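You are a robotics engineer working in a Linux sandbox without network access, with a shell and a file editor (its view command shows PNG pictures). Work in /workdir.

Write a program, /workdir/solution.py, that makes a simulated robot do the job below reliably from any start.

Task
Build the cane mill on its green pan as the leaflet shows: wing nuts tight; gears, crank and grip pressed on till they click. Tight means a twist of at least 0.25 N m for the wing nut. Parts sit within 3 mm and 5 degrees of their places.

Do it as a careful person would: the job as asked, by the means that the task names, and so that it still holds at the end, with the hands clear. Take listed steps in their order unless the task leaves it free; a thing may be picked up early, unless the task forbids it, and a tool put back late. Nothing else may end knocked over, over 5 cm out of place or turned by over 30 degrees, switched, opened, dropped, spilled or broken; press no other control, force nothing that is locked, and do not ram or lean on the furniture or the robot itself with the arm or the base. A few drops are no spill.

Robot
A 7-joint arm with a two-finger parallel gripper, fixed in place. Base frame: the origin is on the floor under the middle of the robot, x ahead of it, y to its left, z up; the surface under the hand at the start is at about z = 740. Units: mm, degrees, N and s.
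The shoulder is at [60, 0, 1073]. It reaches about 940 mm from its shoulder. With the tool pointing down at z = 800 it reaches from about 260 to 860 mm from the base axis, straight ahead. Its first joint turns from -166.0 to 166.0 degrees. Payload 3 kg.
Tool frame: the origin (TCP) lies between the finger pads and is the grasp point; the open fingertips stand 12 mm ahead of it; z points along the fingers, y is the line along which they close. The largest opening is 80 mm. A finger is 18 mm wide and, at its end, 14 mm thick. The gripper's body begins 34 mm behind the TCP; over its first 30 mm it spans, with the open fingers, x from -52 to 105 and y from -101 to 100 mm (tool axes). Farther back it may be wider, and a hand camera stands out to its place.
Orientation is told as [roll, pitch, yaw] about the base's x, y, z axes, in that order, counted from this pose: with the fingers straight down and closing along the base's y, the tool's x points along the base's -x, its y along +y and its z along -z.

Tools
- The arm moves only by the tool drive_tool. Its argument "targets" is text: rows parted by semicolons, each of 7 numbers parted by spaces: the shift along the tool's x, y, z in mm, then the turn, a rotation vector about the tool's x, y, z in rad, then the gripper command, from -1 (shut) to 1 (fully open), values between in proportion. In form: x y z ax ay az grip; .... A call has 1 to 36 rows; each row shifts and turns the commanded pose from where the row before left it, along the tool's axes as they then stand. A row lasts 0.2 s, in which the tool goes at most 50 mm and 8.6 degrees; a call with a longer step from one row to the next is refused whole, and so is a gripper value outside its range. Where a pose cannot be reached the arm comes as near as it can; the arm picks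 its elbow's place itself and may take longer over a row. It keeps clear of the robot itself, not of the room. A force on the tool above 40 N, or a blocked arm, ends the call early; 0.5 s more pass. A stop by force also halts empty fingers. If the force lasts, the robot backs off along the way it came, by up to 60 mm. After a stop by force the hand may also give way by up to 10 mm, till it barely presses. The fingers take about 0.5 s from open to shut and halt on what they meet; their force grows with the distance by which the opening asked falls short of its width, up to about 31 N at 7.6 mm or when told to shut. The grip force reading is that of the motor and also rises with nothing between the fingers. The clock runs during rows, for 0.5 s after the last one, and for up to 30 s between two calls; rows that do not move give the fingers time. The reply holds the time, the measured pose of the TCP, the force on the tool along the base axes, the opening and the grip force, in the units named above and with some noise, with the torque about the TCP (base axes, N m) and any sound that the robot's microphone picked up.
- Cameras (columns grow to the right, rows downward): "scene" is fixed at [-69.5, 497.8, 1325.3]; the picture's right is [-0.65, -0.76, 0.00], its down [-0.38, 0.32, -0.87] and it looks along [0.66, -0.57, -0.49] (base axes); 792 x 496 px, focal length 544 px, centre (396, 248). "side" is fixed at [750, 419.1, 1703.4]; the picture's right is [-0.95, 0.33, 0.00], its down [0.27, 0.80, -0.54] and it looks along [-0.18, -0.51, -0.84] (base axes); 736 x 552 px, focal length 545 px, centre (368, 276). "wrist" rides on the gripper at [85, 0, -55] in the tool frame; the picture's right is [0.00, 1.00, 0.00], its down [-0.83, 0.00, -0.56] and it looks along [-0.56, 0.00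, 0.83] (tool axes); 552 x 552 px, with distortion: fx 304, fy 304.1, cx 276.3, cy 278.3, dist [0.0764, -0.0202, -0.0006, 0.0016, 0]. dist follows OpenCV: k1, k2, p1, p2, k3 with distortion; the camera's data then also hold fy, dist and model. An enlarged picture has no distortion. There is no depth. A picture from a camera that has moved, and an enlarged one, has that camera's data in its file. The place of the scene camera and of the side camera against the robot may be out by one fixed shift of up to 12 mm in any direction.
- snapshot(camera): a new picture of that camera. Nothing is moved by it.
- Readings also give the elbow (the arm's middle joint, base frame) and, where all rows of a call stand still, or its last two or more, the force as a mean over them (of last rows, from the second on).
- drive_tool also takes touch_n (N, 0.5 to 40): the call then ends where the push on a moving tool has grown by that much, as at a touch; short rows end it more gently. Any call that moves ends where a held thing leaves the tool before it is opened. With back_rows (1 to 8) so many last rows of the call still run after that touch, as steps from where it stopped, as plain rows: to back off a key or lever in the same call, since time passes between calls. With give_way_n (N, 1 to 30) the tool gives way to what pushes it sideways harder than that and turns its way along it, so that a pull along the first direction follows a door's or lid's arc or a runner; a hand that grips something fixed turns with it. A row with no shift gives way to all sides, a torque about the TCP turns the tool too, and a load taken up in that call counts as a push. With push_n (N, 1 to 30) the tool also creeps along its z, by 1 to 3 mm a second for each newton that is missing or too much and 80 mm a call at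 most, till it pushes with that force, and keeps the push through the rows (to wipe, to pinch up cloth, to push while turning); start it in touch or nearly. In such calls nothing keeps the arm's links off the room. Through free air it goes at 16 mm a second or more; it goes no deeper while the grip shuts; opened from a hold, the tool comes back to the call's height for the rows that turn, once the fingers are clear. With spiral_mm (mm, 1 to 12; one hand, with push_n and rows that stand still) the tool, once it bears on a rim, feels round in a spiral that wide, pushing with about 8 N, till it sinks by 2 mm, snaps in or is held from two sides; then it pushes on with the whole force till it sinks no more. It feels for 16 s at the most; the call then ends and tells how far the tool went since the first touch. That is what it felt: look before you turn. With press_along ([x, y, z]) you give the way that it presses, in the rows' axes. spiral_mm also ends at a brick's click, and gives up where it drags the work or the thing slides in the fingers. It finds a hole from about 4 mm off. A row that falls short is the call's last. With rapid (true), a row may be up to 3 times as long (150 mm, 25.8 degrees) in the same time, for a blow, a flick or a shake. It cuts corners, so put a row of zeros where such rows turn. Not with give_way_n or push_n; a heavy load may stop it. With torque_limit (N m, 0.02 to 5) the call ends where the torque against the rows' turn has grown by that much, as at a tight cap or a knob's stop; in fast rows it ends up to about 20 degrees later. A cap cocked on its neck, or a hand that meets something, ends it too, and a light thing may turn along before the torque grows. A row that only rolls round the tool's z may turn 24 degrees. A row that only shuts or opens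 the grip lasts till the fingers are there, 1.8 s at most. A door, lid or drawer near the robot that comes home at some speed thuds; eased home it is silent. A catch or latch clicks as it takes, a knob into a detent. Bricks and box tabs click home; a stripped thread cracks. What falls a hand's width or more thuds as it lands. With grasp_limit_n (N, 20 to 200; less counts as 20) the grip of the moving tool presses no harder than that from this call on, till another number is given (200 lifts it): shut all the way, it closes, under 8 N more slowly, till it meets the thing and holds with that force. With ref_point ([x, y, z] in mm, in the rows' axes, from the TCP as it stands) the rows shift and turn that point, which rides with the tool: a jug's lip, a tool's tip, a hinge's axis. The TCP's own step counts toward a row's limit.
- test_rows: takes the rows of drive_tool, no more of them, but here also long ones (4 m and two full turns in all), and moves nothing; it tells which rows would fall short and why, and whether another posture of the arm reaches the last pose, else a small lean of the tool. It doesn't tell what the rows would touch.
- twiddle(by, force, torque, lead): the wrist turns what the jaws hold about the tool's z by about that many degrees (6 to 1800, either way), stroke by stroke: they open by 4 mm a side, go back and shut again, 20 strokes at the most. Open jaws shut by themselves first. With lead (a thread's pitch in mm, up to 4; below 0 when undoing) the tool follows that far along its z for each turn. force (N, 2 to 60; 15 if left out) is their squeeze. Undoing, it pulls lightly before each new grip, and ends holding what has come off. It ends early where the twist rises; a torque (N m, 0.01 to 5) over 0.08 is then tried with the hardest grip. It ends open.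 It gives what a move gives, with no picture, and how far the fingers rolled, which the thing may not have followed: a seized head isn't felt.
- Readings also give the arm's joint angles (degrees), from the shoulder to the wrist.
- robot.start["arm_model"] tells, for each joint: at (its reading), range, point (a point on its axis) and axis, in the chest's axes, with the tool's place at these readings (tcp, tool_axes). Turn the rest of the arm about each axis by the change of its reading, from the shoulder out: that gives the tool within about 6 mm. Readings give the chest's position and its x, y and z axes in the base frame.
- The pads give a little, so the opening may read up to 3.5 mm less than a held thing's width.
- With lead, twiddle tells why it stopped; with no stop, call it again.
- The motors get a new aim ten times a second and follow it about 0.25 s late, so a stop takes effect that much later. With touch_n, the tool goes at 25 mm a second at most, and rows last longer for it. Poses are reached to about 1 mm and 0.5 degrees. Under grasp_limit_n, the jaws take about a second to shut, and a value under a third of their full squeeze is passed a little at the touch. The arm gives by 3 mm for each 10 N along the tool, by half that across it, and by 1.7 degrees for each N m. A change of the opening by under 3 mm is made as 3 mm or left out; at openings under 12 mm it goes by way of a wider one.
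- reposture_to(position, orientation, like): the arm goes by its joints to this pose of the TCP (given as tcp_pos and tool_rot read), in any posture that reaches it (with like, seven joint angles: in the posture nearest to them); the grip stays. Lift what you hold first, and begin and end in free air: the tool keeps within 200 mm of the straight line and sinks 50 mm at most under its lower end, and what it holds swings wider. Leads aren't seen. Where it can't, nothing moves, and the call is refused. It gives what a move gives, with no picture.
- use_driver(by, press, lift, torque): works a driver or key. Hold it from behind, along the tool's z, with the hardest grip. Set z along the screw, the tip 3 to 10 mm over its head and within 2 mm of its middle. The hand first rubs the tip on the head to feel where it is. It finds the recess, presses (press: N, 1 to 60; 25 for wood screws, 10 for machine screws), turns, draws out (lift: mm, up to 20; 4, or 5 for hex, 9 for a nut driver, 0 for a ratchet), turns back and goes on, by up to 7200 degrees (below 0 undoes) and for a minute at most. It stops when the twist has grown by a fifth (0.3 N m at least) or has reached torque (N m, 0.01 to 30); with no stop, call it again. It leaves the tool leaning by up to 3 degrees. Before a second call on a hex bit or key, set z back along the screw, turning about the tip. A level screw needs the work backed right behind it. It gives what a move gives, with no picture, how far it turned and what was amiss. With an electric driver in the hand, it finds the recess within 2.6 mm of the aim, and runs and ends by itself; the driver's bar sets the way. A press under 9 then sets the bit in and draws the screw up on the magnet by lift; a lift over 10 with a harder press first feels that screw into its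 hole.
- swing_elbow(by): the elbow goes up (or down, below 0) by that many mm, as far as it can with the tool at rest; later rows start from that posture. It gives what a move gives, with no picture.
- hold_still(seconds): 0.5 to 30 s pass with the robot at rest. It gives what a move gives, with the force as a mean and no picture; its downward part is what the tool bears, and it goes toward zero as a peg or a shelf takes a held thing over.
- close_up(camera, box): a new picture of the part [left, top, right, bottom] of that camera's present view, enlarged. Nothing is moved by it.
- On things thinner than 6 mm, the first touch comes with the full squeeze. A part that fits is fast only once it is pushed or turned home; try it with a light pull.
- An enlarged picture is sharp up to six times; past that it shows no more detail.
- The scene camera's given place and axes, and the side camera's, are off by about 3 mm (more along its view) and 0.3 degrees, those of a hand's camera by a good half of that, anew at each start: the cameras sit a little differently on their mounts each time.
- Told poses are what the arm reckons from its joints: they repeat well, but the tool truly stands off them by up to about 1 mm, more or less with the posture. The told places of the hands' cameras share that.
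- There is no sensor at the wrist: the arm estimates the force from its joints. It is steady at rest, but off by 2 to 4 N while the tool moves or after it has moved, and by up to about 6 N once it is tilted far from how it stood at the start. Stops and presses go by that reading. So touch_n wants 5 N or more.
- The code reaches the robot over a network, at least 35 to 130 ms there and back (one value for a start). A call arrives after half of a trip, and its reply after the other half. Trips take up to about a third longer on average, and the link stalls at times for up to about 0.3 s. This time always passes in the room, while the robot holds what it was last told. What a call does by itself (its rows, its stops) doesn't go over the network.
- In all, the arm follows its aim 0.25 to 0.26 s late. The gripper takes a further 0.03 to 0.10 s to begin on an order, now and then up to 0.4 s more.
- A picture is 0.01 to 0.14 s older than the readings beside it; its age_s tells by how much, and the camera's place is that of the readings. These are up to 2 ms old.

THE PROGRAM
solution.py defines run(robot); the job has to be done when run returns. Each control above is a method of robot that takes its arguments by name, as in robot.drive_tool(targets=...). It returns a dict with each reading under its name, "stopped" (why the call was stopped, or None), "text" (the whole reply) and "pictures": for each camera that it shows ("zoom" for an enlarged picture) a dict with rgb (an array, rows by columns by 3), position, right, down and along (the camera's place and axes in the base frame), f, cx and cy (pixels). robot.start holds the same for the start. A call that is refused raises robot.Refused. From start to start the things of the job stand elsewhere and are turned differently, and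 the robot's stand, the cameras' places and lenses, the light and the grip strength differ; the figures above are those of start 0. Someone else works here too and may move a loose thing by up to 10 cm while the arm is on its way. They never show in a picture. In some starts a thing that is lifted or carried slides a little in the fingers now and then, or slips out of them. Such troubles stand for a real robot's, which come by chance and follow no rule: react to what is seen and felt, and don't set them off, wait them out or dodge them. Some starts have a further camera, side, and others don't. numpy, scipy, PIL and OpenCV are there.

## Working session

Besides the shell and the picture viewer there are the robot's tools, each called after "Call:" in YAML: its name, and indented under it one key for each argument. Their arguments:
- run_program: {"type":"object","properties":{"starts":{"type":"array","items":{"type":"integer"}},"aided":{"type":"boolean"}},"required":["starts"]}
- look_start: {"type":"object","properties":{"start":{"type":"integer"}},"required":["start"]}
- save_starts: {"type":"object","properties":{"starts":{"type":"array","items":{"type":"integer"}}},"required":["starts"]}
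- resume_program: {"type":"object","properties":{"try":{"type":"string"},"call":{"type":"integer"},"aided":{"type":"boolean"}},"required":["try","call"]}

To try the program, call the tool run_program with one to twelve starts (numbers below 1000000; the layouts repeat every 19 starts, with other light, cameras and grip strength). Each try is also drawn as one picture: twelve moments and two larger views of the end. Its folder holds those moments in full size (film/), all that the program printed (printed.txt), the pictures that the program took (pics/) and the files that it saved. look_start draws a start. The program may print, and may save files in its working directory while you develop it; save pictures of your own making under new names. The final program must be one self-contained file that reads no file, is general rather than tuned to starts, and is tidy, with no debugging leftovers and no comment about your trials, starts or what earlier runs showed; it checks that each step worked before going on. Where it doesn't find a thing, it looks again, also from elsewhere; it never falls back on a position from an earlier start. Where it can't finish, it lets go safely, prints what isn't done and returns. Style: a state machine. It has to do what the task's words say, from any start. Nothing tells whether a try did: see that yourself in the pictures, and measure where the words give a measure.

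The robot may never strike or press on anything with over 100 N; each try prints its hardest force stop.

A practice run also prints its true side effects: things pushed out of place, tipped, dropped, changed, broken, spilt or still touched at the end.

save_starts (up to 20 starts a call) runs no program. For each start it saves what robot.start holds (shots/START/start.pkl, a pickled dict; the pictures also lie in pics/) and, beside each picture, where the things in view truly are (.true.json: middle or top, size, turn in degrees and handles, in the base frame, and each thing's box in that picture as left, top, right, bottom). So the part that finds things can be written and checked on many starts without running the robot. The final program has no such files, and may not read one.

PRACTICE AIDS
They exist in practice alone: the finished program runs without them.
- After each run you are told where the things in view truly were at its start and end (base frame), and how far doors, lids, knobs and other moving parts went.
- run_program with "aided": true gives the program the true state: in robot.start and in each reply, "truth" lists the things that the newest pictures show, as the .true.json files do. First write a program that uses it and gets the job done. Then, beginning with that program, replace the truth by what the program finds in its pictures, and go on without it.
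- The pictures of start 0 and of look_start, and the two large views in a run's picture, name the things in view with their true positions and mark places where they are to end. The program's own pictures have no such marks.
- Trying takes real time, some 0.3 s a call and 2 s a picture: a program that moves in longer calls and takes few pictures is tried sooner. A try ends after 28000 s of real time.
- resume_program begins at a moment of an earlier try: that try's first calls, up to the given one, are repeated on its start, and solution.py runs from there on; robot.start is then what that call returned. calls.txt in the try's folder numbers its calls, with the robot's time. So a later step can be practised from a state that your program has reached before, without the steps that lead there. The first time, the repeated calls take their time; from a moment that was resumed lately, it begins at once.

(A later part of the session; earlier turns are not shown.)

```bash
cd /workdir && ls runs | sed 's/.*start//' | sort -n | uniq | python3 -c "
import sys,collections
a=[int(x) for x in sys.stdin]
d=collections.defaultdict(list)
for x in a: d[x%19].append(x)
for k in range(19): print(k,d[k])
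"; ls shots | sort -n | tr '\n' ' '; df -h /workdir | tail -1
```

```text
0 [0, 19, 38, 57, 76, 95, 114, 133, 152]
1 [1, 20, 39, 58, 77, 96, 115, 134, 153]
2 [2, 21, 40, 59, 78, 97, 116, 135, 154, 173, 192]
3 [3, 22, 41, 60, 79, 98, 117, 136, 155]
4 [4, 23, 42, 61, 80, 99, 118, 137, 156]
5 []
6 [6, 25, 44, 63, 82, 101, 120, 139, 158]
7 [7, 26, 45, 64, 83, 102, 121, 140, 159]
8 [8, 27, 46, 65, 84, 103, 122, 141, 160]
9 [9, 28, 47, 66, 85, 104, 123, 142, 161, 180, 199]
10 [10, 29, 67, 86, 105]
11 [11, 87, 106, 125, 144, 182, 201]
12 [12, 31, 50, 69, 88, 107, 126, 145, 164, 183]
13 [13, 32, 51, 70, 89, 108, 127, 146, 165, 184]
14 [14, 33, 52, 71, 90, 109, 128, 147, 166, 185, 204]
15 [15, 34, 53, 72, 91, 110, 129, 148, 167]
16 [16, 35, 54, 73, 92, 111, 130, 149, 168]
17 [17, 36, 55, 74, 93, 112, 131, 150, 169, 188]
18 [18, 37, 56, 75, 94, 113, 132, 151, 170, 189]
0 1 2 3 4 6 7 8 9 10 11 12 13 14 15 16 17 18 200 201 202 203 204 205 206 207 208 209 210 211 212 213 215 216 217 218 219 221 /dev/vda        252G   20G   62G  24% /
```

Call:
run_program:
  starts: [222,223,224,225,226,227,228,229,230,231,232,234]
  aided: false

```text
start 222: the program ran to its end; ended at 1075 s after 704 calls; force stops 0; side effects: none; picture: runs/059_start222/film.png
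truly, at the start (base frame, mm): side roller middle [817.0, 458.0, 810.0], turned -128.0 degrees; side roller middle [764.0, 403.0, 767.0], turned -90.0 degrees; drive roller middle [367.0, 283.0, 822.0], turned 29.0 degrees; spacer sleeve middle [469.0, 442.0, 796.0], turned -108.0 degrees; spacer sleeve middle [444.0, 366.0, 796.0], turned -108.0 degrees; mill bridge middle [615.0, -293.0, 750.0], turned -89.0 degrees; juice strainer middle [391.0, 107.0, 756.0], turned 113.0 degrees; wing nut middle [734.0, 271.0, 751.0], turned 15.0 degrees; wing nut middle [447.0, 534.0, 751.0], turned 148.0 degrees; brass gear middle [713.0, -134.0, 754.0], turned -176.0 degrees; steel gear middle [706.0, 98.0, 752.0], turned 21.0 degrees; steel gear middle [443.0, -224.0, 752.0], turned -32.0 degrees; mill crank middle [545.0, -304.0, 752.0], turned -87.0 degrees; crank grip middle [786.0, -206.0, 754.0], turned -175.0 degrees; peg board middle [457.0, 404.0, 754.0], turned -108.0 degrees
truly, at the end (base frame, mm): side roller middle [582.0, 44.0, 852.0], turned 5.0 degrees; side roller middle [582.0, 156.0, 852.0], turned 125.0 degrees; drive roller middle [582.0, 100.0, 865.0], turned -108.0 degrees; spacer sleeve middle [582.0, -25.0, 828.0], turned -94.0 degrees; spacer sleeve middle [583.0, 225.0, 828.0], turned 100.0 degrees; mill bridge middle [582.0, 100.0, 886.0], turned 90.0 degrees; juice strainer middle [512.0, 100.0, 786.0], turned 105.0 degrees; wing nut middle [582.0, -25.0, 907.0], turned -110.0 degrees; wing nut middle [582.0, 225.0, 907.0], turned 121.0 degrees; brass gear middle [582.0, 99.0, 911.0], turned -26.0 degrees; steel gear middle [582.0, 44.0, 910.0], turned -58.0 degrees; steel gear middle [583.0, 156.0, 910.0], turned -30.0 degrees; mill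 crank middle [582.0, 46.0, 947.0], turned -90.0 degrees; crank grip middle [581.0, -11.0, 967.0], turned 24.0 degrees
Done.

start 223: the program ran to its end; ended at 1768 s after 860 calls; force stops 0; side effects: none; picture: runs/059_start223/film.png
truly, at the start (base frame, mm): side roller middle [718.0, 429.0, 767.0], turned 175.0 degrees; side roller middle [848.0, 217.0, 810.0], turned 19.0 degrees; drive roller middle [562.0, 126.0, 767.0], turned 82.0 degrees; spacer sleeve middle [554.0, 323.0, 796.0], turned -104.0 degrees; spacer sleeve middle [535.0, 245.0, 796.0], turned -104.0 degrees; mill bridge middle [704.0, -519.0, 750.0], turned -92.0 degrees; juice strainer middle [743.0, -54.0, 756.0], turned -6.0 degrees; wing nut middle [486.0, 16.0, 751.0], turned -79.0 degrees; wing nut middle [472.0, 125.0, 751.0], turned -77.0 degrees; brass gear middle [396.0, -362.0, 754.0], turned -25.0 degrees; steel gear middle [780.0, -136.0, 752.0], turned 99.0 degrees; steel gear middle [566.0, -504.0, 752.0], turned 110.0 degrees; mill crank middle [461.0, -103.0, 752.0], turned -98.0 degrees; crank grip middle [828.0, -439.0, 754.0], turned 89.0 degrees
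truly, at the end (base frame, mm): side roller middle [632.0, -44.0, 852.0], turned -161.0 degrees; side roller middle [632.0, -156.0, 852.0], turned 149.0 degrees; drive roller middle [633.0, -101.0, 865.0], turned 22.0 degrees; spacer sleeve middle [633.0, -225.0, 828.0], turned -80.0 degrees; spacer sleeve middle [632.0, 25.0, 828.0], turned 101.0 degrees; mill bridge middle [632.0, -100.0, 886.0], turned -90.0 degrees; juice strainer middle [561.0, -101.0, 786.0], turned -16.0 degrees; wing nut middle [632.0, 25.0, 907.0], turned 168.0 degrees; wing nut middle [632.0, -225.0, 907.0], turned -76.0 degrees; brass gear middle [632.0, -101.0, 911.0], turned -154.0 degrees; steel gear middle [633.0, -156.0, 910.0], turned 8.0 degrees; steel gear middle [632.0, -45.0, 910.0], turned -156.0 degrees; mill crank middle [632.0, -155.0, 947.0], turned -90.0 degrees; crank grip middle [878.0, -514.0, 754.0], turned -160.0 degrees
Looking again for: grip
Not done: grip

start 224: the program ran to its end; ended at 1067 s after 670 calls; force stops 0; side effects: none; picture: runs/059_start224/film.png
truly, at the start (base frame, mm): side roller middle [846.0, 211.0, 810.0], turned -157.0 degrees; side roller middle [729.0, 60.0, 810.0], turned -12.0 degrees; drive roller middle [411.0, 124.0, 822.0], turned -108.0 degrees; spacer sleeve middle [500.0, 275.0, 796.0], turned -84.0 degrees; spacer sleeve middle [509.0, 196.0, 796.0], turned -84.0 degrees; mill bridge middle [716.0, -413.0, 750.0], turned -80.0 degrees; juice strainer middle [348.0, -95.0, 756.0], turned 100.0 degrees; wing nut middle [768.0, 129.0, 751.0], turned -176.0 degrees; wing nut middle [686.0, -25.0, 751.0], turned -112.0 degrees; brass gear middle [405.0, -273.0, 754.0], turned 54.0 degrees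; steel gear middle [449.0, -448.0, 752.0], turned -55.0 degrees; steel gear middle [584.0, -492.0, 752.0], turned 149.0 degrees; mill crank middle [589.0, -339.0, 752.0], turned 107.0 degrees; crank grip middle [400.0, -559.0, 754.0], turned 155.0 degrees
truly, at the end (base frame, mm): side roller middle [582.0, -156.0, 852.0], turned -27.0 degrees; side roller middle [582.0, -44.0, 852.0], turned 20.0 degrees; drive roller middle [582.0, -100.0, 865.0], turned -139.0 degrees; spacer sleeve middle [583.0, -225.0, 828.0], turned -35.0 degrees; spacer sleeve middle [582.0, 25.0, 828.0], turned -18.0 degrees; mill bridge middle [582.0, -100.0, 886.0], turned -90.0 degrees; juice strainer middle [511.0, -99.0, 786.0], turned 88.0 degrees; wing nut middle [582.0, -225.0, 907.0], turned 90.0 degrees; wing nut middle [582.0, 25.0, 907.0], turned -125.0 degrees; brass gear middle [583.0, -101.0, 911.0], turned -60.0 degrees; steel gear middle [583.0, -44.0, 910.0], turned 9.0 degrees; steel gear middle [582.0, -155.0, 910.0], turned 140.0 degrees; mill crank middle [582.0, -155.0, 947.0], turned -91.0 degrees; crank grip middle [581.0, -211.0, 967.0], turned -73.0 degrees
Looking again for: bridge
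Done.

start 225: the program ran to its end; ended at 1178 s after 770 calls; force stops 0; side effects: none; picture: runs/059_start225/film.png
truly, at the start (base frame, mm): side roller middle [123.0, 685.0, 810.0], turned -62.0 degrees; side roller middle [201.0, 633.0, 810.0], turned 25.0 degrees; drive roller middle [449.0, 732.0, 822.0], turned 81.0 degrees; spacer sleeve middle [187.0, 754.0, 796.0], turned -47.0 degrees; spacer sleeve middle [242.0, 696.0, 796.0], turned -47.0 degrees; mill bridge middle [749.0, 373.0, 750.0], turned -40.0 degrees; juice strainer middle [223.0, 465.0, 756.0], turned 91.0 degrees; wing nut middle [241.0, 550.0, 751.0], turned -150.0 degrees; wing nut middle [61.0, 780.0, 751.0], turned 4.0 degrees; brass gear middle [742.0, 191.0, 754.0], turned 114.0 degrees; steel gear middle [293.0, 397.0, 752.0], turned 87.0 degrees; steel gear middle [600.0, 99.0, 752.0], turned -6.0 degrees; mill crank middle [551.0, 613.0, 752.0], turned 160.0 degrees; crank grip middle [434.0, 215.0, 754.0], turned 5.0 degrees
truly, at the end (base frame, mm): side roller middle [522.0, 443.0, 852.0], turned 40.0 degrees; side roller middle [443.0, 522.0, 852.0], turned 69.0 degrees; drive roller middle [483.0, 482.0, 865.0], turned -114.0 degrees; spacer sleeve middle [571.0, 394.0, 828.0], turned 56.0 degrees; spacer sleeve middle [394.0, 571.0, 828.0], turned -177.0 degrees; mill bridge middle [483.0, 483.0, 886.0], turned 135.0 degrees; juice strainer middle [433.0, 433.0, 786.0], turned 24.0 degrees; wing nut middle [394.0, 571.0, 907.0], turned 38.0 degrees; wing nut middle [571.0, 394.0, 907.0], turned -122.0 degrees; brass gear middle [483.0, 482.0, 911.0], turned -144.0 degrees; steel gear middle [443.0, 523.0, 910.0], turned 123.0 degrees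; steel gear middle [522.0, 443.0, 910.0], turned 118.0 degrees; mill crank middle [521.0, 444.0, 947.0], turned -45.0 degrees; crank grip middle [562.0, 404.0, 967.0], turned -29.0 degrees
The brass gear slipped from the fingers.
Looking again for: brass gear
The crank slipped from the fingers.
Looking again for: crank
Done.

start 226: the program ran to its end; ended at 1121 s after 732 calls; force stops 0; side effects: none; picture: runs/059_start226/film.png
truly, at the start (base frame, mm): side roller middle [874.0, 323.0, 767.0], turned 90.0 degrees; side roller middle [759.0, 301.0, 767.0], turned 54.0 degrees; drive roller middle [355.0, 130.0, 822.0], turned -97.0 degrees; spacer sleeve middle [516.0, 329.0, 796.0], turned -82.0 degrees; spacer sleeve middle [527.0, 250.0, 796.0], turned -82.0 degrees; mill bridge middle [651.0, -435.0, 750.0], turned -48.0 degrees; juice strainer middle [438.0, 349.0, 756.0], turned -64.0 degrees; wing nut middle [504.0, 468.0, 751.0], turned 138.0 degrees; wing nut middle [715.0, 194.0, 751.0], turned -12.0 degrees; brass gear middle [473.0, -438.0, 754.0], turned -36.0 degrees; steel gear middle [434.0, 66.0, 752.0], turned -179.0 degrees; steel gear middle [678.0, 76.0, 752.0], turned -116.0 degrees; mill crank middle [393.0, -144.0, 752.0], turned 144.0 degrees; crank grip middle [624.0, -223.0, 754.0], turned -111.0 degrees; peg board middle [522.0, 290.0, 754.0], turned -82.0 degrees; roller rack middle [650.0, 348.0, 749.0], turned -96.0 degrees
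truly, at the end (base frame, mm): side roller middle [582.0, -56.0, 852.0], turned -148.0 degrees; side roller middle [582.0, 56.0, 852.0], turned 39.0 degrees; drive roller middle [582.0, 0.0, 865.0], turned -121.0 degrees; spacer sleeve middle [582.0, -125.0, 828.0], turned 167.0 degrees; spacer sleeve middle [582.0, 125.0, 828.0], turned -14.0 degrees; mill bridge middle [582.0, 0.0, 886.0], turned -90.0 degrees; juice strainer middle [511.0, 0.0, 786.0], turned 109.0 degrees; wing nut middle [582.0, 125.0, 907.0], turned 71.0 degrees; wing nut middle [582.0, -125.0, 907.0], turned -127.0 degrees; brass gear middle [582.0, 0.0, 911.0], turned 105.0 degrees; steel gear middle [582.0, 56.0, 910.0], turned -122.0 degrees; steel gear middle [582.0, -56.0, 910.0], turned 172.0 degrees; mill crank middle [581.0, -54.0, 947.0], turned -91.0 degrees; crank grip middle [581.0, -111.0, 967.0], turned 15.0 degrees
Done.

start 227: the program ran to its end; ended at 1190 s after 741 calls; force stops 0; side effects: none; picture: runs/059_start227/film.png
truly, at the start (base frame, mm): side roller middle [769.0, 212.0, 767.0], turned -72.0 degrees; side roller middle [732.0, 274.0, 810.0], turned -6.0 degrees; drive roller middle [550.0, 31.0, 822.0], turned 28.0 degrees; spacer sleeve middle [553.0, 221.0, 796.0], turned -79.0 degrees; spacer sleeve middle [568.0, 142.0, 796.0], turned -79.0 degrees; mill bridge middle [724.0, -458.0, 750.0], turned -108.0 degrees; juice strainer middle [458.0, 186.0, 756.0], turned 114.0 degrees; wing nut middle [418.0, -248.0, 751.0], turned 146.0 degrees; wing nut middle [409.0, -79.0, 751.0], turned -30.0 degrees; brass gear middle [354.0, -384.0, 754.0], turned 164.0 degrees; steel gear middle [711.0, -196.0, 752.0], turned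 92.0 degrees; steel gear middle [499.0, -586.0, 752.0], turned -119.0 degrees; mill crank middle [597.0, -472.0, 752.0], turned 94.0 degrees; crank grip middle [388.0, -601.0, 754.0], turned 31.0 degrees; peg board middle [560.0, 182.0, 754.0], turned -79.0 degrees; roller rack middle [682.0, 76.0, 749.0], turned -73.0 degrees
truly, at the end (base frame, mm): side roller middle [582.0, -256.0, 852.0], turned -73.0 degrees; side roller middle [582.0, -144.0, 852.0], turned 34.0 degrees; drive roller middle [583.0, -200.0, 865.0], turned 12.0 degrees; spacer sleeve middle [582.0, -325.0, 828.0], turned 129.0 degrees; spacer sleeve middle [582.0, -75.0, 828.0], turned 147.0 degrees; mill bridge middle [583.0, -200.0, 886.0], turned 90.0 degrees; juice strainer middle [511.0, -200.0, 786.0], turned 88.0 degrees; wing nut middle [582.0, -75.0, 907.0], turned 108.0 degrees; wing nut middle [582.0, -325.0, 907.0], turned -57.0 degrees; brass gear middle [583.0, -201.0, 911.0], turned -91.0 degrees; steel gear middle [582.0, -145.0, 910.0], turned -120.0 degrees; steel gear middle [583.0, -256.0, 910.0], turned 74.0 degrees; mill crank middle [582.0, -255.0, 947.0], turned -91.0 degrees; crank grip middle [582.0, -311.0, 966.0], turned -87.0 degrees; peg board middle [560.0, 182.0, 754.0], turned -79.0 degrees
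The wing nut slipped from the fingers.
Looking again for: wing nut
The steel gear slipped from the fingers.
Looking again for: steel gear
The crank slipped from the fingers.
Looking again for: crank
Done.

start 228: the program ran to its end; ended at 1083 s after 711 calls; force stops 0; side effects: none; picture: runs/059_start228/film.png
truly, at the start (base frame, mm): side roller middle [791.0, 204.0, 810.0], turned -142.0 degrees; side roller middle [760.0, -29.0, 810.0], turned -33.0 degrees; drive roller middle [717.0, 63.0, 822.0], turned 119.0 degrees; spacer sleeve middle [606.0, 293.0, 796.0], turned -78.0 degrees; spacer sleeve middle [622.0, 215.0, 796.0], turned -78.0 degrees; mill bridge middle [701.0, -474.0, 750.0], turned -97.0 degrees; juice strainer middle [443.0, 120.0, 756.0], turned -113.0 degrees; wing nut middle [404.0, 269.0, 751.0], turned -48.0 degrees; wing nut middle [464.0, -109.0, 751.0], turned -134.0 degrees; brass gear middle [420.0, -386.0, 754.0], turned -168.0 degrees; steel gear middle [412.0, -490.0, 752.0], turned 95.0 degrees; steel gear middle [558.0, -641.0, 752.0], turned -70.0 degrees; mill crank middle [480.0, -239.0, 752.0], turned 108.0 degrees; crank grip middle [596.0, -458.0, 754.0], turned -101.0 degrees
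truly, at the end (base frame, mm): side roller middle [632.0, -156.0, 852.0], turned -16.0 degrees; side roller middle [632.0, -44.0, 852.0], turned -11.0 degrees; drive roller middle [632.0, -100.0, 865.0], turned 51.0 degrees; spacer sleeve middle [632.0, -226.0, 828.0], turned 11.0 degrees; spacer sleeve middle [632.0, 25.0, 828.0], turned -170.0 degrees; mill bridge middle [633.0, -100.0, 886.0], turned -90.0 degrees; juice strainer middle [562.0, -100.0, 786.0], turned -161.0 degrees; wing nut middle [632.0, -225.0, 907.0], turned -60.0 degrees; wing nut middle [632.0, 25.0, 907.0], turned -91.0 degrees; brass gear middle [632.0, -101.0, 911.0], turned 171.0 degrees; steel gear middle [633.0, -43.0, 910.0], turned 40.0 degrees; steel gear middle [632.0, -157.0, 910.0], turned -90.0 degrees; mill crank middle [632.0, -154.0, 947.0], turned -90.0 degrees; crank grip middle [632.0, -211.0, 967.0], turned -169.0 degrees
Looking again for: strainer
Done.

start 229: the program ran to its end; ended at 1078 s after 646 calls; force stops 0; side effects: none; picture: runs/059_start229/film.png
truly, at the start (base frame, mm): side roller middle [573.0, 569.0, 810.0], turned -25.0 degrees; side roller middle [734.0, 490.0, 810.0], turned -81.0 degrees; drive roller middle [353.0, 356.0, 822.0], turned 14.0 degrees; spacer sleeve middle [528.0, 474.0, 796.0], turned -89.0 degrees; spacer sleeve middle [529.0, 394.0, 796.0], turned -89.0 degrees; mill bridge middle [715.0, -315.0, 750.0], turned -88.0 degrees; juice strainer middle [402.0, 171.0, 756.0], turned 153.0 degrees; wing nut middle [740.0, 354.0, 751.0], turned -128.0 degrees; wing nut middle [696.0, 11.0, 751.0], turned 135.0 degrees; brass gear middle [526.0, -302.0, 754.0], turned -124.0 degrees; steel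 gear middle [350.0, -222.0, 752.0], turned -138.0 degrees; steel gear middle [626.0, -467.0, 752.0], turned -117.0 degrees; mill crank middle [341.0, -75.0, 752.0], turned 57.0 degrees; crank grip middle [718.0, -88.0, 754.0], turned 96.0 degrees
truly, at the end (base frame, mm): side roller middle [582.0, 106.0, 852.0], turned 149.0 degrees; side roller middle [582.0, -6.0, 852.0], turned 19.0 degrees; drive roller middle [582.0, 49.0, 865.0], turned -32.0 degrees; spacer sleeve middle [582.0, -75.0, 828.0], turned -17.0 degrees; spacer sleeve middle [582.0, 174.0, 828.0], turned -115.0 degrees; mill bridge middle [583.0, 50.0, 886.0], turned -90.0 degrees; juice strainer middle [511.0, 50.0, 786.0], turned 130.0 degrees; wing nut middle [582.0, -75.0, 907.0], turned -124.0 degrees; wing nut middle [582.0, 175.0, 907.0], turned 42.0 degrees; brass gear middle [583.0, 49.0, 911.0], turned -59.0 degrees; steel gear middle [583.0, 106.0, 910.0], turned -25.0 degrees; steel gear middle [582.0, -5.0, 910.0], turned 74.0 degrees; mill crank middle [582.0, -5.0, 947.0], turned -90.0 degrees; crank grip middle [582.0, -62.0, 967.0], turned -9.0 degrees
Done.

start 230: the program ran to its end; ended at 1712 s after 1043 calls; force stops 0; side effects: none; picture: runs/059_start230/film.png
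truly, at the start (base frame, mm): side roller middle [575.0, 561.0, 810.0], turned -66.0 degrees; side roller middle [757.0, 240.0, 767.0], turned -93.0 degrees; drive roller middle [796.0, 302.0, 822.0], turned 164.0 degrees; spacer sleeve middle [562.0, 425.0, 796.0], turned -90.0 degrees; spacer sleeve middle [562.0, 345.0, 796.0], turned -90.0 degrees; mill bridge middle [651.0, -479.0, 750.0], turned 62.0 degrees; juice strainer middle [448.0, 428.0, 756.0], turned 46.0 degrees; wing nut middle [691.0, 129.0, 751.0], turned 3.0 degrees; wing nut middle [730.0, 78.0, 751.0], turned -133.0 degrees; brass gear middle [447.0, -222.0, 754.0], turned 90.0 degrees; steel gear middle [356.0, -414.0, 752.0], turned 147.0 degrees; steel gear middle [386.0, -35.0, 752.0], turned -129.0 degrees; mill crank middle [707.0, -61.0, 752.0], turned 68.0 degrees; crank grip middle [636.0, -192.0, 754.0], turned -106.0 degrees; cane mill leaflet middle [891.0, 15.0, 873.0], turned -90.0 degrees; roller rack middle [635.0, 311.0, 749.0], turned -91.0 degrees
truly, at the end (base frame, mm): side roller middle [582.0, -56.0, 852.0], turned 29.0 degrees; side roller middle [582.0, 56.0, 852.0], turned 147.0 degrees; drive roller middle [582.0, 0.0, 865.0], turned -31.0 degrees; spacer sleeve middle [582.0, -125.0, 828.0], turned 73.0 degrees; spacer sleeve middle [582.0, 125.0, 828.0], turned 72.0 degrees; mill bridge middle [582.0, 0.0, 886.0], turned -90.0 degrees; juice strainer middle [510.0, 0.0, 786.0], turned 3.0 degrees; wing nut middle [582.0, 125.0, 907.0], turned -28.0 degrees; wing nut middle [582.0, -125.0, 916.0], turned 152.0 degrees; brass gear middle [447.0, -222.0, 754.0], turned 90.0 degrees; steel gear middle [356.0, -414.0, 752.0], turned 147.0 degrees; steel gear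 middle [386.0, -35.0, 752.0], turned -129.0 degrees; mill crank middle [370.0, 382.0, 761.0], turned -46.0 degrees; crank grip middle [579.0, -335.0, 769.0], turned -113.0 degrees
The wing nut slipped from the fingers.
Looking again for: wing nut
The crank slipped from the fingers.
Looking again for: crank
Looking again for: wing nut
Looking again for: wing nut
Looking again for: wing nut
Looking again for: wing nut
The wing nut slipped from the fingers.
Looking again for: wing nut
Looking again for: wing nut
Looking again for: wing nut
Not done: wing nut, brass gear, steel gear, steel gear, crank, grip

start 231: the program ran to its end; ended at 1090 s after 742 calls; force stops 0; side effects: none; picture: runs/059_start231/film.png
truly, at the start (base frame, mm): side roller middle [536.0, 558.0, 810.0], turned 119.0 degrees; side roller middle [822.0, 397.0, 810.0], turned 133.0 degrees; drive roller middle [785.0, 93.0, 822.0], turned -59.0 degrees; spacer sleeve middle [617.0, 460.0, 796.0], turned -100.0 degrees; spacer sleeve middle [602.0, 382.0, 796.0], turned -100.0 degrees; mill bridge middle [701.0, -282.0, 750.0], turned -94.0 degrees; juice strainer middle [470.0, 258.0, 756.0], turned -143.0 degrees; wing nut middle [400.0, 201.0, 751.0], turned -141.0 degrees; wing nut middle [528.0, 419.0, 751.0], turned 108.0 degrees; brass gear middle [469.0, -416.0, 754.0], turned 171.0 degrees; steel gear middle [502.0, -137.0, 752.0], turned -14.0 degrees; steel gear middle [463.0, 6.0, 752.0], turned 18.0 degrees; mill crank middle [812.0, -310.0, 752.0], turned 72.0 degrees; crank grip middle [393.0, -286.0, 754.0], turned -81.0 degrees
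truly, at the end (base frame, mm): side roller middle [632.0, 156.0, 852.0], turned 97.0 degrees; side roller middle [632.0, 44.0, 852.0], turned -104.0 degrees; drive roller middle [632.0, 99.0, 865.0], turned 173.0 degrees; spacer sleeve middle [631.0, -25.0, 828.0], turned 11.0 degrees; spacer sleeve middle [632.0, 225.0, 828.0], turned 123.0 degrees; mill bridge middle [632.0, 100.0, 886.0], turned 90.0 degrees; juice strainer middle [561.0, 100.0, 786.0], turned 146.0 degrees; wing nut middle [632.0, 225.0, 907.0], turned 173.0 degrees; wing nut middle [632.0, -25.0, 907.0], turned 125.0 degrees; brass gear middle [632.0, 98.0, 911.0], turned -90.0 degrees; steel gear middle [632.0, 44.0, 910.0], turned 77.0 degrees; steel gear middle [632.0, 156.0, 910.0], turned 77.0 degrees; mill crank middle [631.0, 45.0, 946.0], turned -90.0 degrees; crank grip middle [631.0, -12.0, 966.0], turned -41.0 degrees
The sleeve slipped from the fingers.
Looking again for: sleeve
The wing nut slipped from the fingers.
Looking again for: wing nut
The crank slipped from the fingers.
Looking again for: crank
Done.

start 232: the program ran to its end; ended at 1047 s after 685 calls; force stops 0; side effects: none; picture: runs/059_start232/film.png
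truly, at the start (base frame, mm): side roller middle [556.0, 314.0, 810.0], turned 91.0 degrees; side roller middle [444.0, 128.0, 810.0], turned 146.0 degrees; drive roller middle [758.0, 226.0, 822.0], turned -47.0 degrees; spacer sleeve middle [610.0, 527.0, 796.0], turned -91.0 degrees; spacer sleeve middle [609.0, 447.0, 796.0], turned -91.0 degrees; mill bridge middle [685.0, -242.0, 750.0], turned -85.0 degrees; juice strainer middle [409.0, 295.0, 756.0], turned 20.0 degrees; wing nut middle [563.0, 627.0, 751.0], turned 146.0 degrees; wing nut middle [726.0, 122.0, 751.0], turned 166.0 degrees; brass gear middle [594.0, -321.0, 754.0], turned 174.0 degrees; steel gear middle [777.0, 34.0, 752.0], turned 24.0 degrees; steel gear middle [482.0, -14.0, 752.0], turned -66.0 degrees; mill crank middle [582.0, -170.0, 761.0], turned -106.0 degrees; crank grip middle [470.0, -132.0, 754.0], turned 78.0 degrees
truly, at the end (base frame, mm): side roller middle [632.0, 44.0, 852.0], turned -58.0 degrees; side roller middle [632.0, 156.0, 852.0], turned 142.0 degrees; drive roller middle [632.0, 99.0, 865.0], turned 48.0 degrees; spacer sleeve middle [632.0, -26.0, 828.0], turned -169.0 degrees; spacer sleeve middle [632.0, 225.0, 828.0], turned -153.0 degrees; mill bridge middle [632.0, 99.0, 886.0], turned -90.0 degrees; juice strainer middle [561.0, 100.0, 786.0], turned -14.0 degrees; wing nut middle [632.0, -25.0, 907.0], turned 49.0 degrees; wing nut middle [632.0, 225.0, 907.0], turned 167.0 degrees; brass gear middle [633.0, 98.0, 911.0], turned -24.0 degrees; steel gear middle [633.0, 44.0, 910.0], turned 5.0 degrees; steel gear middle [632.0, 156.0, 910.0], turned -57.0 degrees; mill crank middle [633.0, 44.0, 946.0], turned -90.0 degrees; crank grip middle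 [633.0, -12.0, 966.0], turned -39.0 degrees
Looking again for: wing nut
The steel gear slipped from the fingers.
Looking again for: steel gear
Done.

start 234: the program ran to its end; ended at 1089 s after 696 calls; force stops 0; side effects: none; picture: runs/059_start234/film.png
truly, at the start (base frame, mm): side roller middle [429.0, 312.0, 810.0], turned 85.0 degrees; side roller middle [757.0, 131.0, 810.0], turned -13.0 degrees; drive roller middle [756.0, 215.0, 822.0], turned 103.0 degrees; spacer sleeve middle [558.0, 394.0, 796.0], turned -107.0 degrees; spacer sleeve middle [534.0, 318.0, 796.0], turned -107.0 degrees; mill bridge middle [827.0, -321.0, 750.0], turned -74.0 degrees; juice strainer middle [698.0, 562.0, 756.0], turned -126.0 degrees; wing nut middle [436.0, 383.0, 751.0], turned -45.0 degrees; wing nut middle [599.0, 575.0, 751.0], turned 130.0 degrees; brass gear middle [622.0, -439.0, 754.0], turned 59.0 degrees; steel gear middle [380.0, -283.0, 752.0], turned 142.0 degrees; steel gear middle [539.0, -259.0, 752.0], turned -148.0 degrees; mill crank middle [519.0, -128.0, 752.0], turned 116.0 degrees; crank grip middle [440.0, -180.0, 754.0], turned 13.0 degrees
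truly, at the end (base frame, mm): side roller middle [632.0, 106.0, 852.0], turned 131.0 degrees; side roller middle [632.0, -6.0, 852.0], turned -135.0 degrees; drive roller middle [632.0, 49.0, 865.0], turned -146.0 degrees; spacer sleeve middle [632.0, -74.0, 828.0], turned -79.0 degrees; spacer sleeve middle [632.0, 175.0, 828.0], turned 101.0 degrees; mill bridge middle [633.0, 50.0, 886.0], turned 90.0 degrees; juice strainer middle [561.0, 50.0, 786.0], turned 31.0 degrees; wing nut middle [632.0, 175.0, 907.0], turned 175.0 degrees; wing nut middle [632.0, -75.0, 907.0], turned -114.0 degrees; brass gear middle [632.0, 48.0, 911.0], turned -124.0 degrees; steel gear middle [632.0, 106.0, 910.0], turned -89.0 degrees; steel gear middle [633.0, -7.0, 910.0], turned -56.0 degrees; mill crank middle [632.0, -5.0, 947.0], turned -90.0 degrees; crank grip middle [632.0, -62.0, 966.0], turned -56.0 degrees
Looking again for: wing nut
Done.
```

```bash
cd /workdir; ls runs/059_start223 runs/059_start223/pics | head -30; ls runs/059_start223/pics | wc -l; tail -150 runs/059_start223/calls.txt | cut -c1-170
```

```text
runs/059_start223:
calls.txt
film
film.png
pics
printed.txt
solution.py

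runs/059_start223/pics:
000_scene.json
000_scene.png
000_side.json
000_side.png
000_wrist.json
000_wrist.png
003_zoom.json
003_zoom.png
004_zoom.json
004_zoom.png
007_zoom.json
007_zoom.png
009_zoom.json
009_zoom.png
010_zoom.json
010_zoom.png
011_zoom.json
011_zoom.png
012_zoom.json
012_zoom.png
014_zoom.json
512
711 1146.6 s reposture_to
712 1146.7 s close_up
713 1148.0 s drive_tool
714 1148.0 s close_up
715 1148.1 s close_up
716 1150.1 s drive_tool
717 1150.9 s drive_tool
718 1151.0 s close_up
719 1152.1 s drive_tool
720 1154.5 s drive_tool
721 1155.8 s drive_tool
722 1157.3 s drive_tool
723 1159.2 s drive_tool
724 1159.3 s close_up
725 1161.4 s drive_tool
726 1162.5 s reposture_to
727 1164.1 s drive_tool
728 1165.5 s drive_tool
729 1165.5 s close_up
730 1166.3 s drive_tool
731 1167.3 s drive_tool
732 1168.2 s drive_tool
733 1170.4 s drive_tool
734 1170.5 s close_up
735 1172.7 s drive_tool
736 1174.8 s drive_tool
737 1177.0 s drive_tool
738 1179.1 s drive_tool
739 1180.3 s drive_tool
740 1181.7 s drive_tool
741 1182.8 s drive_tool
742 1182.9 s close_up
743 1185.6 s drive_tool
744 1185.6 s close_up
745 1189.5 s drive_tool
746 1190.5 s reposture_to
747 1190.6 s close_up
748 1190.7 s close_up
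749 1197.0 s drive_tool
750 1201.6 s drive_tool
751 1202.4 s drive_tool
752 1202.4 s close_up
753 1235.0 s drive_tool
754 1236.1 s reposture_to
755 1236.2 s close_up
756 1239.3 s drive_tool
757 1239.3 s close_up
758 1239.4 s close_up
759 1245.3 s drive_tool
760 1249.6 s drive_tool
761 1251.2 s drive_tool
762 1251.2 s close_up
763 1283.8 s drive_tool
764 1283.8 s close_up
765 1287.7 s drive_tool
766 1287.8 s close_up
767 1287.8 s close_up
768 1294.3 s drive_tool
769 1298.9 s drive_tool
770 1299.6 s drive_tool
771 1299.7 s close_up
772 1332.2 s drive_tool
773 1332.3 s close_up
774 1336.3 s drive_tool
775 1336.3 s close_up
776 1336.4 s close_up
777 1342.9 s drive_tool
778 1347.3 s drive_tool
779 1348.1 s drive_tool
780 1348.1 s close_up
781 1380.8 s drive_tool
782 1382.0 s reposture_to
783 1382.1 s close_up
784 1385.2 s drive_tool
785 1385.2 s close_up
786 1385.3 s close_up
787 1390.7 s drive_tool
788 1395.0 s drive_tool
789 1395.8 s drive_tool
790 1395.8 s close_up
791 1428.4 s drive_tool
792 1428.5 s close_up
793 1431.8 s drive_tool
794 1431.9 s close_up
795 1432.0 s close_up
796 1438.3 s drive_tool
797 1442.7 s drive_tool
798 1443.5 s drive_tool
799 1443.5 s close_up
800 1476.1 s drive_tool
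801 1476.1 s close_up
802 1479.3 s drive_tool
803 1479.4 s close_up
804 1479.5 s close_up
805 1485.0 s drive_tool
806 1489.4 s drive_tool
807 1490.3 s drive_tool
808 1490.4 s close_up
809 1523.0 s drive_tool
810 1524.1 s reposture_to
811 1524.2 s close_up
812 1527.3 s drive_tool
813 1527.3 s close_up
814 1527.4 s close_up
815 1533.0 s drive_tool
816 1537.4 s drive_tool
817 1538.2 s drive_tool
818 1538.2 s close_up
819 1570.9 s drive_tool
820 1571.0 s close_up
821 1574.1 s drive_tool
822 1574.1 s close_up
823 1574.2 s close_up
824 1579.8 s drive_tool
825 1584.3 s drive_tool
826 1585.1 s drive_tool
827 1585.2 s close_up
828 1617.9 s drive_tool
829 1617.9 s close_up
830 1621.2 s drive_tool
831 1621.3 s close_up
832 1621.3 s close_up
833 1627.2 s drive_tool
834 1631.6 s drive_tool
835 1632.4 s drive_tool
836 1632.4 s close_up
837 1665.7 s drive_tool
838 1666.9 s reposture_to
839 1667.0 s close_up
840 1670.1 s drive_tool
841 1670.1 s close_up
842 1670.2 s close_up
843 1675.9 s drive_tool
844 1681.1 s drive_tool
845 1681.8 s drive_tool
846 1681.9 s close_up
847 1715.2 s drive_tool
848 1715.3 s close_up
849 1718.5 s drive_tool
850 1718.5 s close_up
851 1718.6 s close_up
852 1723.8 s drive_tool
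853 1729.0 s drive_tool
854 1730.5 s drive_tool
855 1730.6 s close_up
856 1763.2 s drive_tool
857 1764.2 s reposture_to
858 1764.3 s close_up
859 1766.7 s drive_tool
860 1767.7 s drive_tool
```

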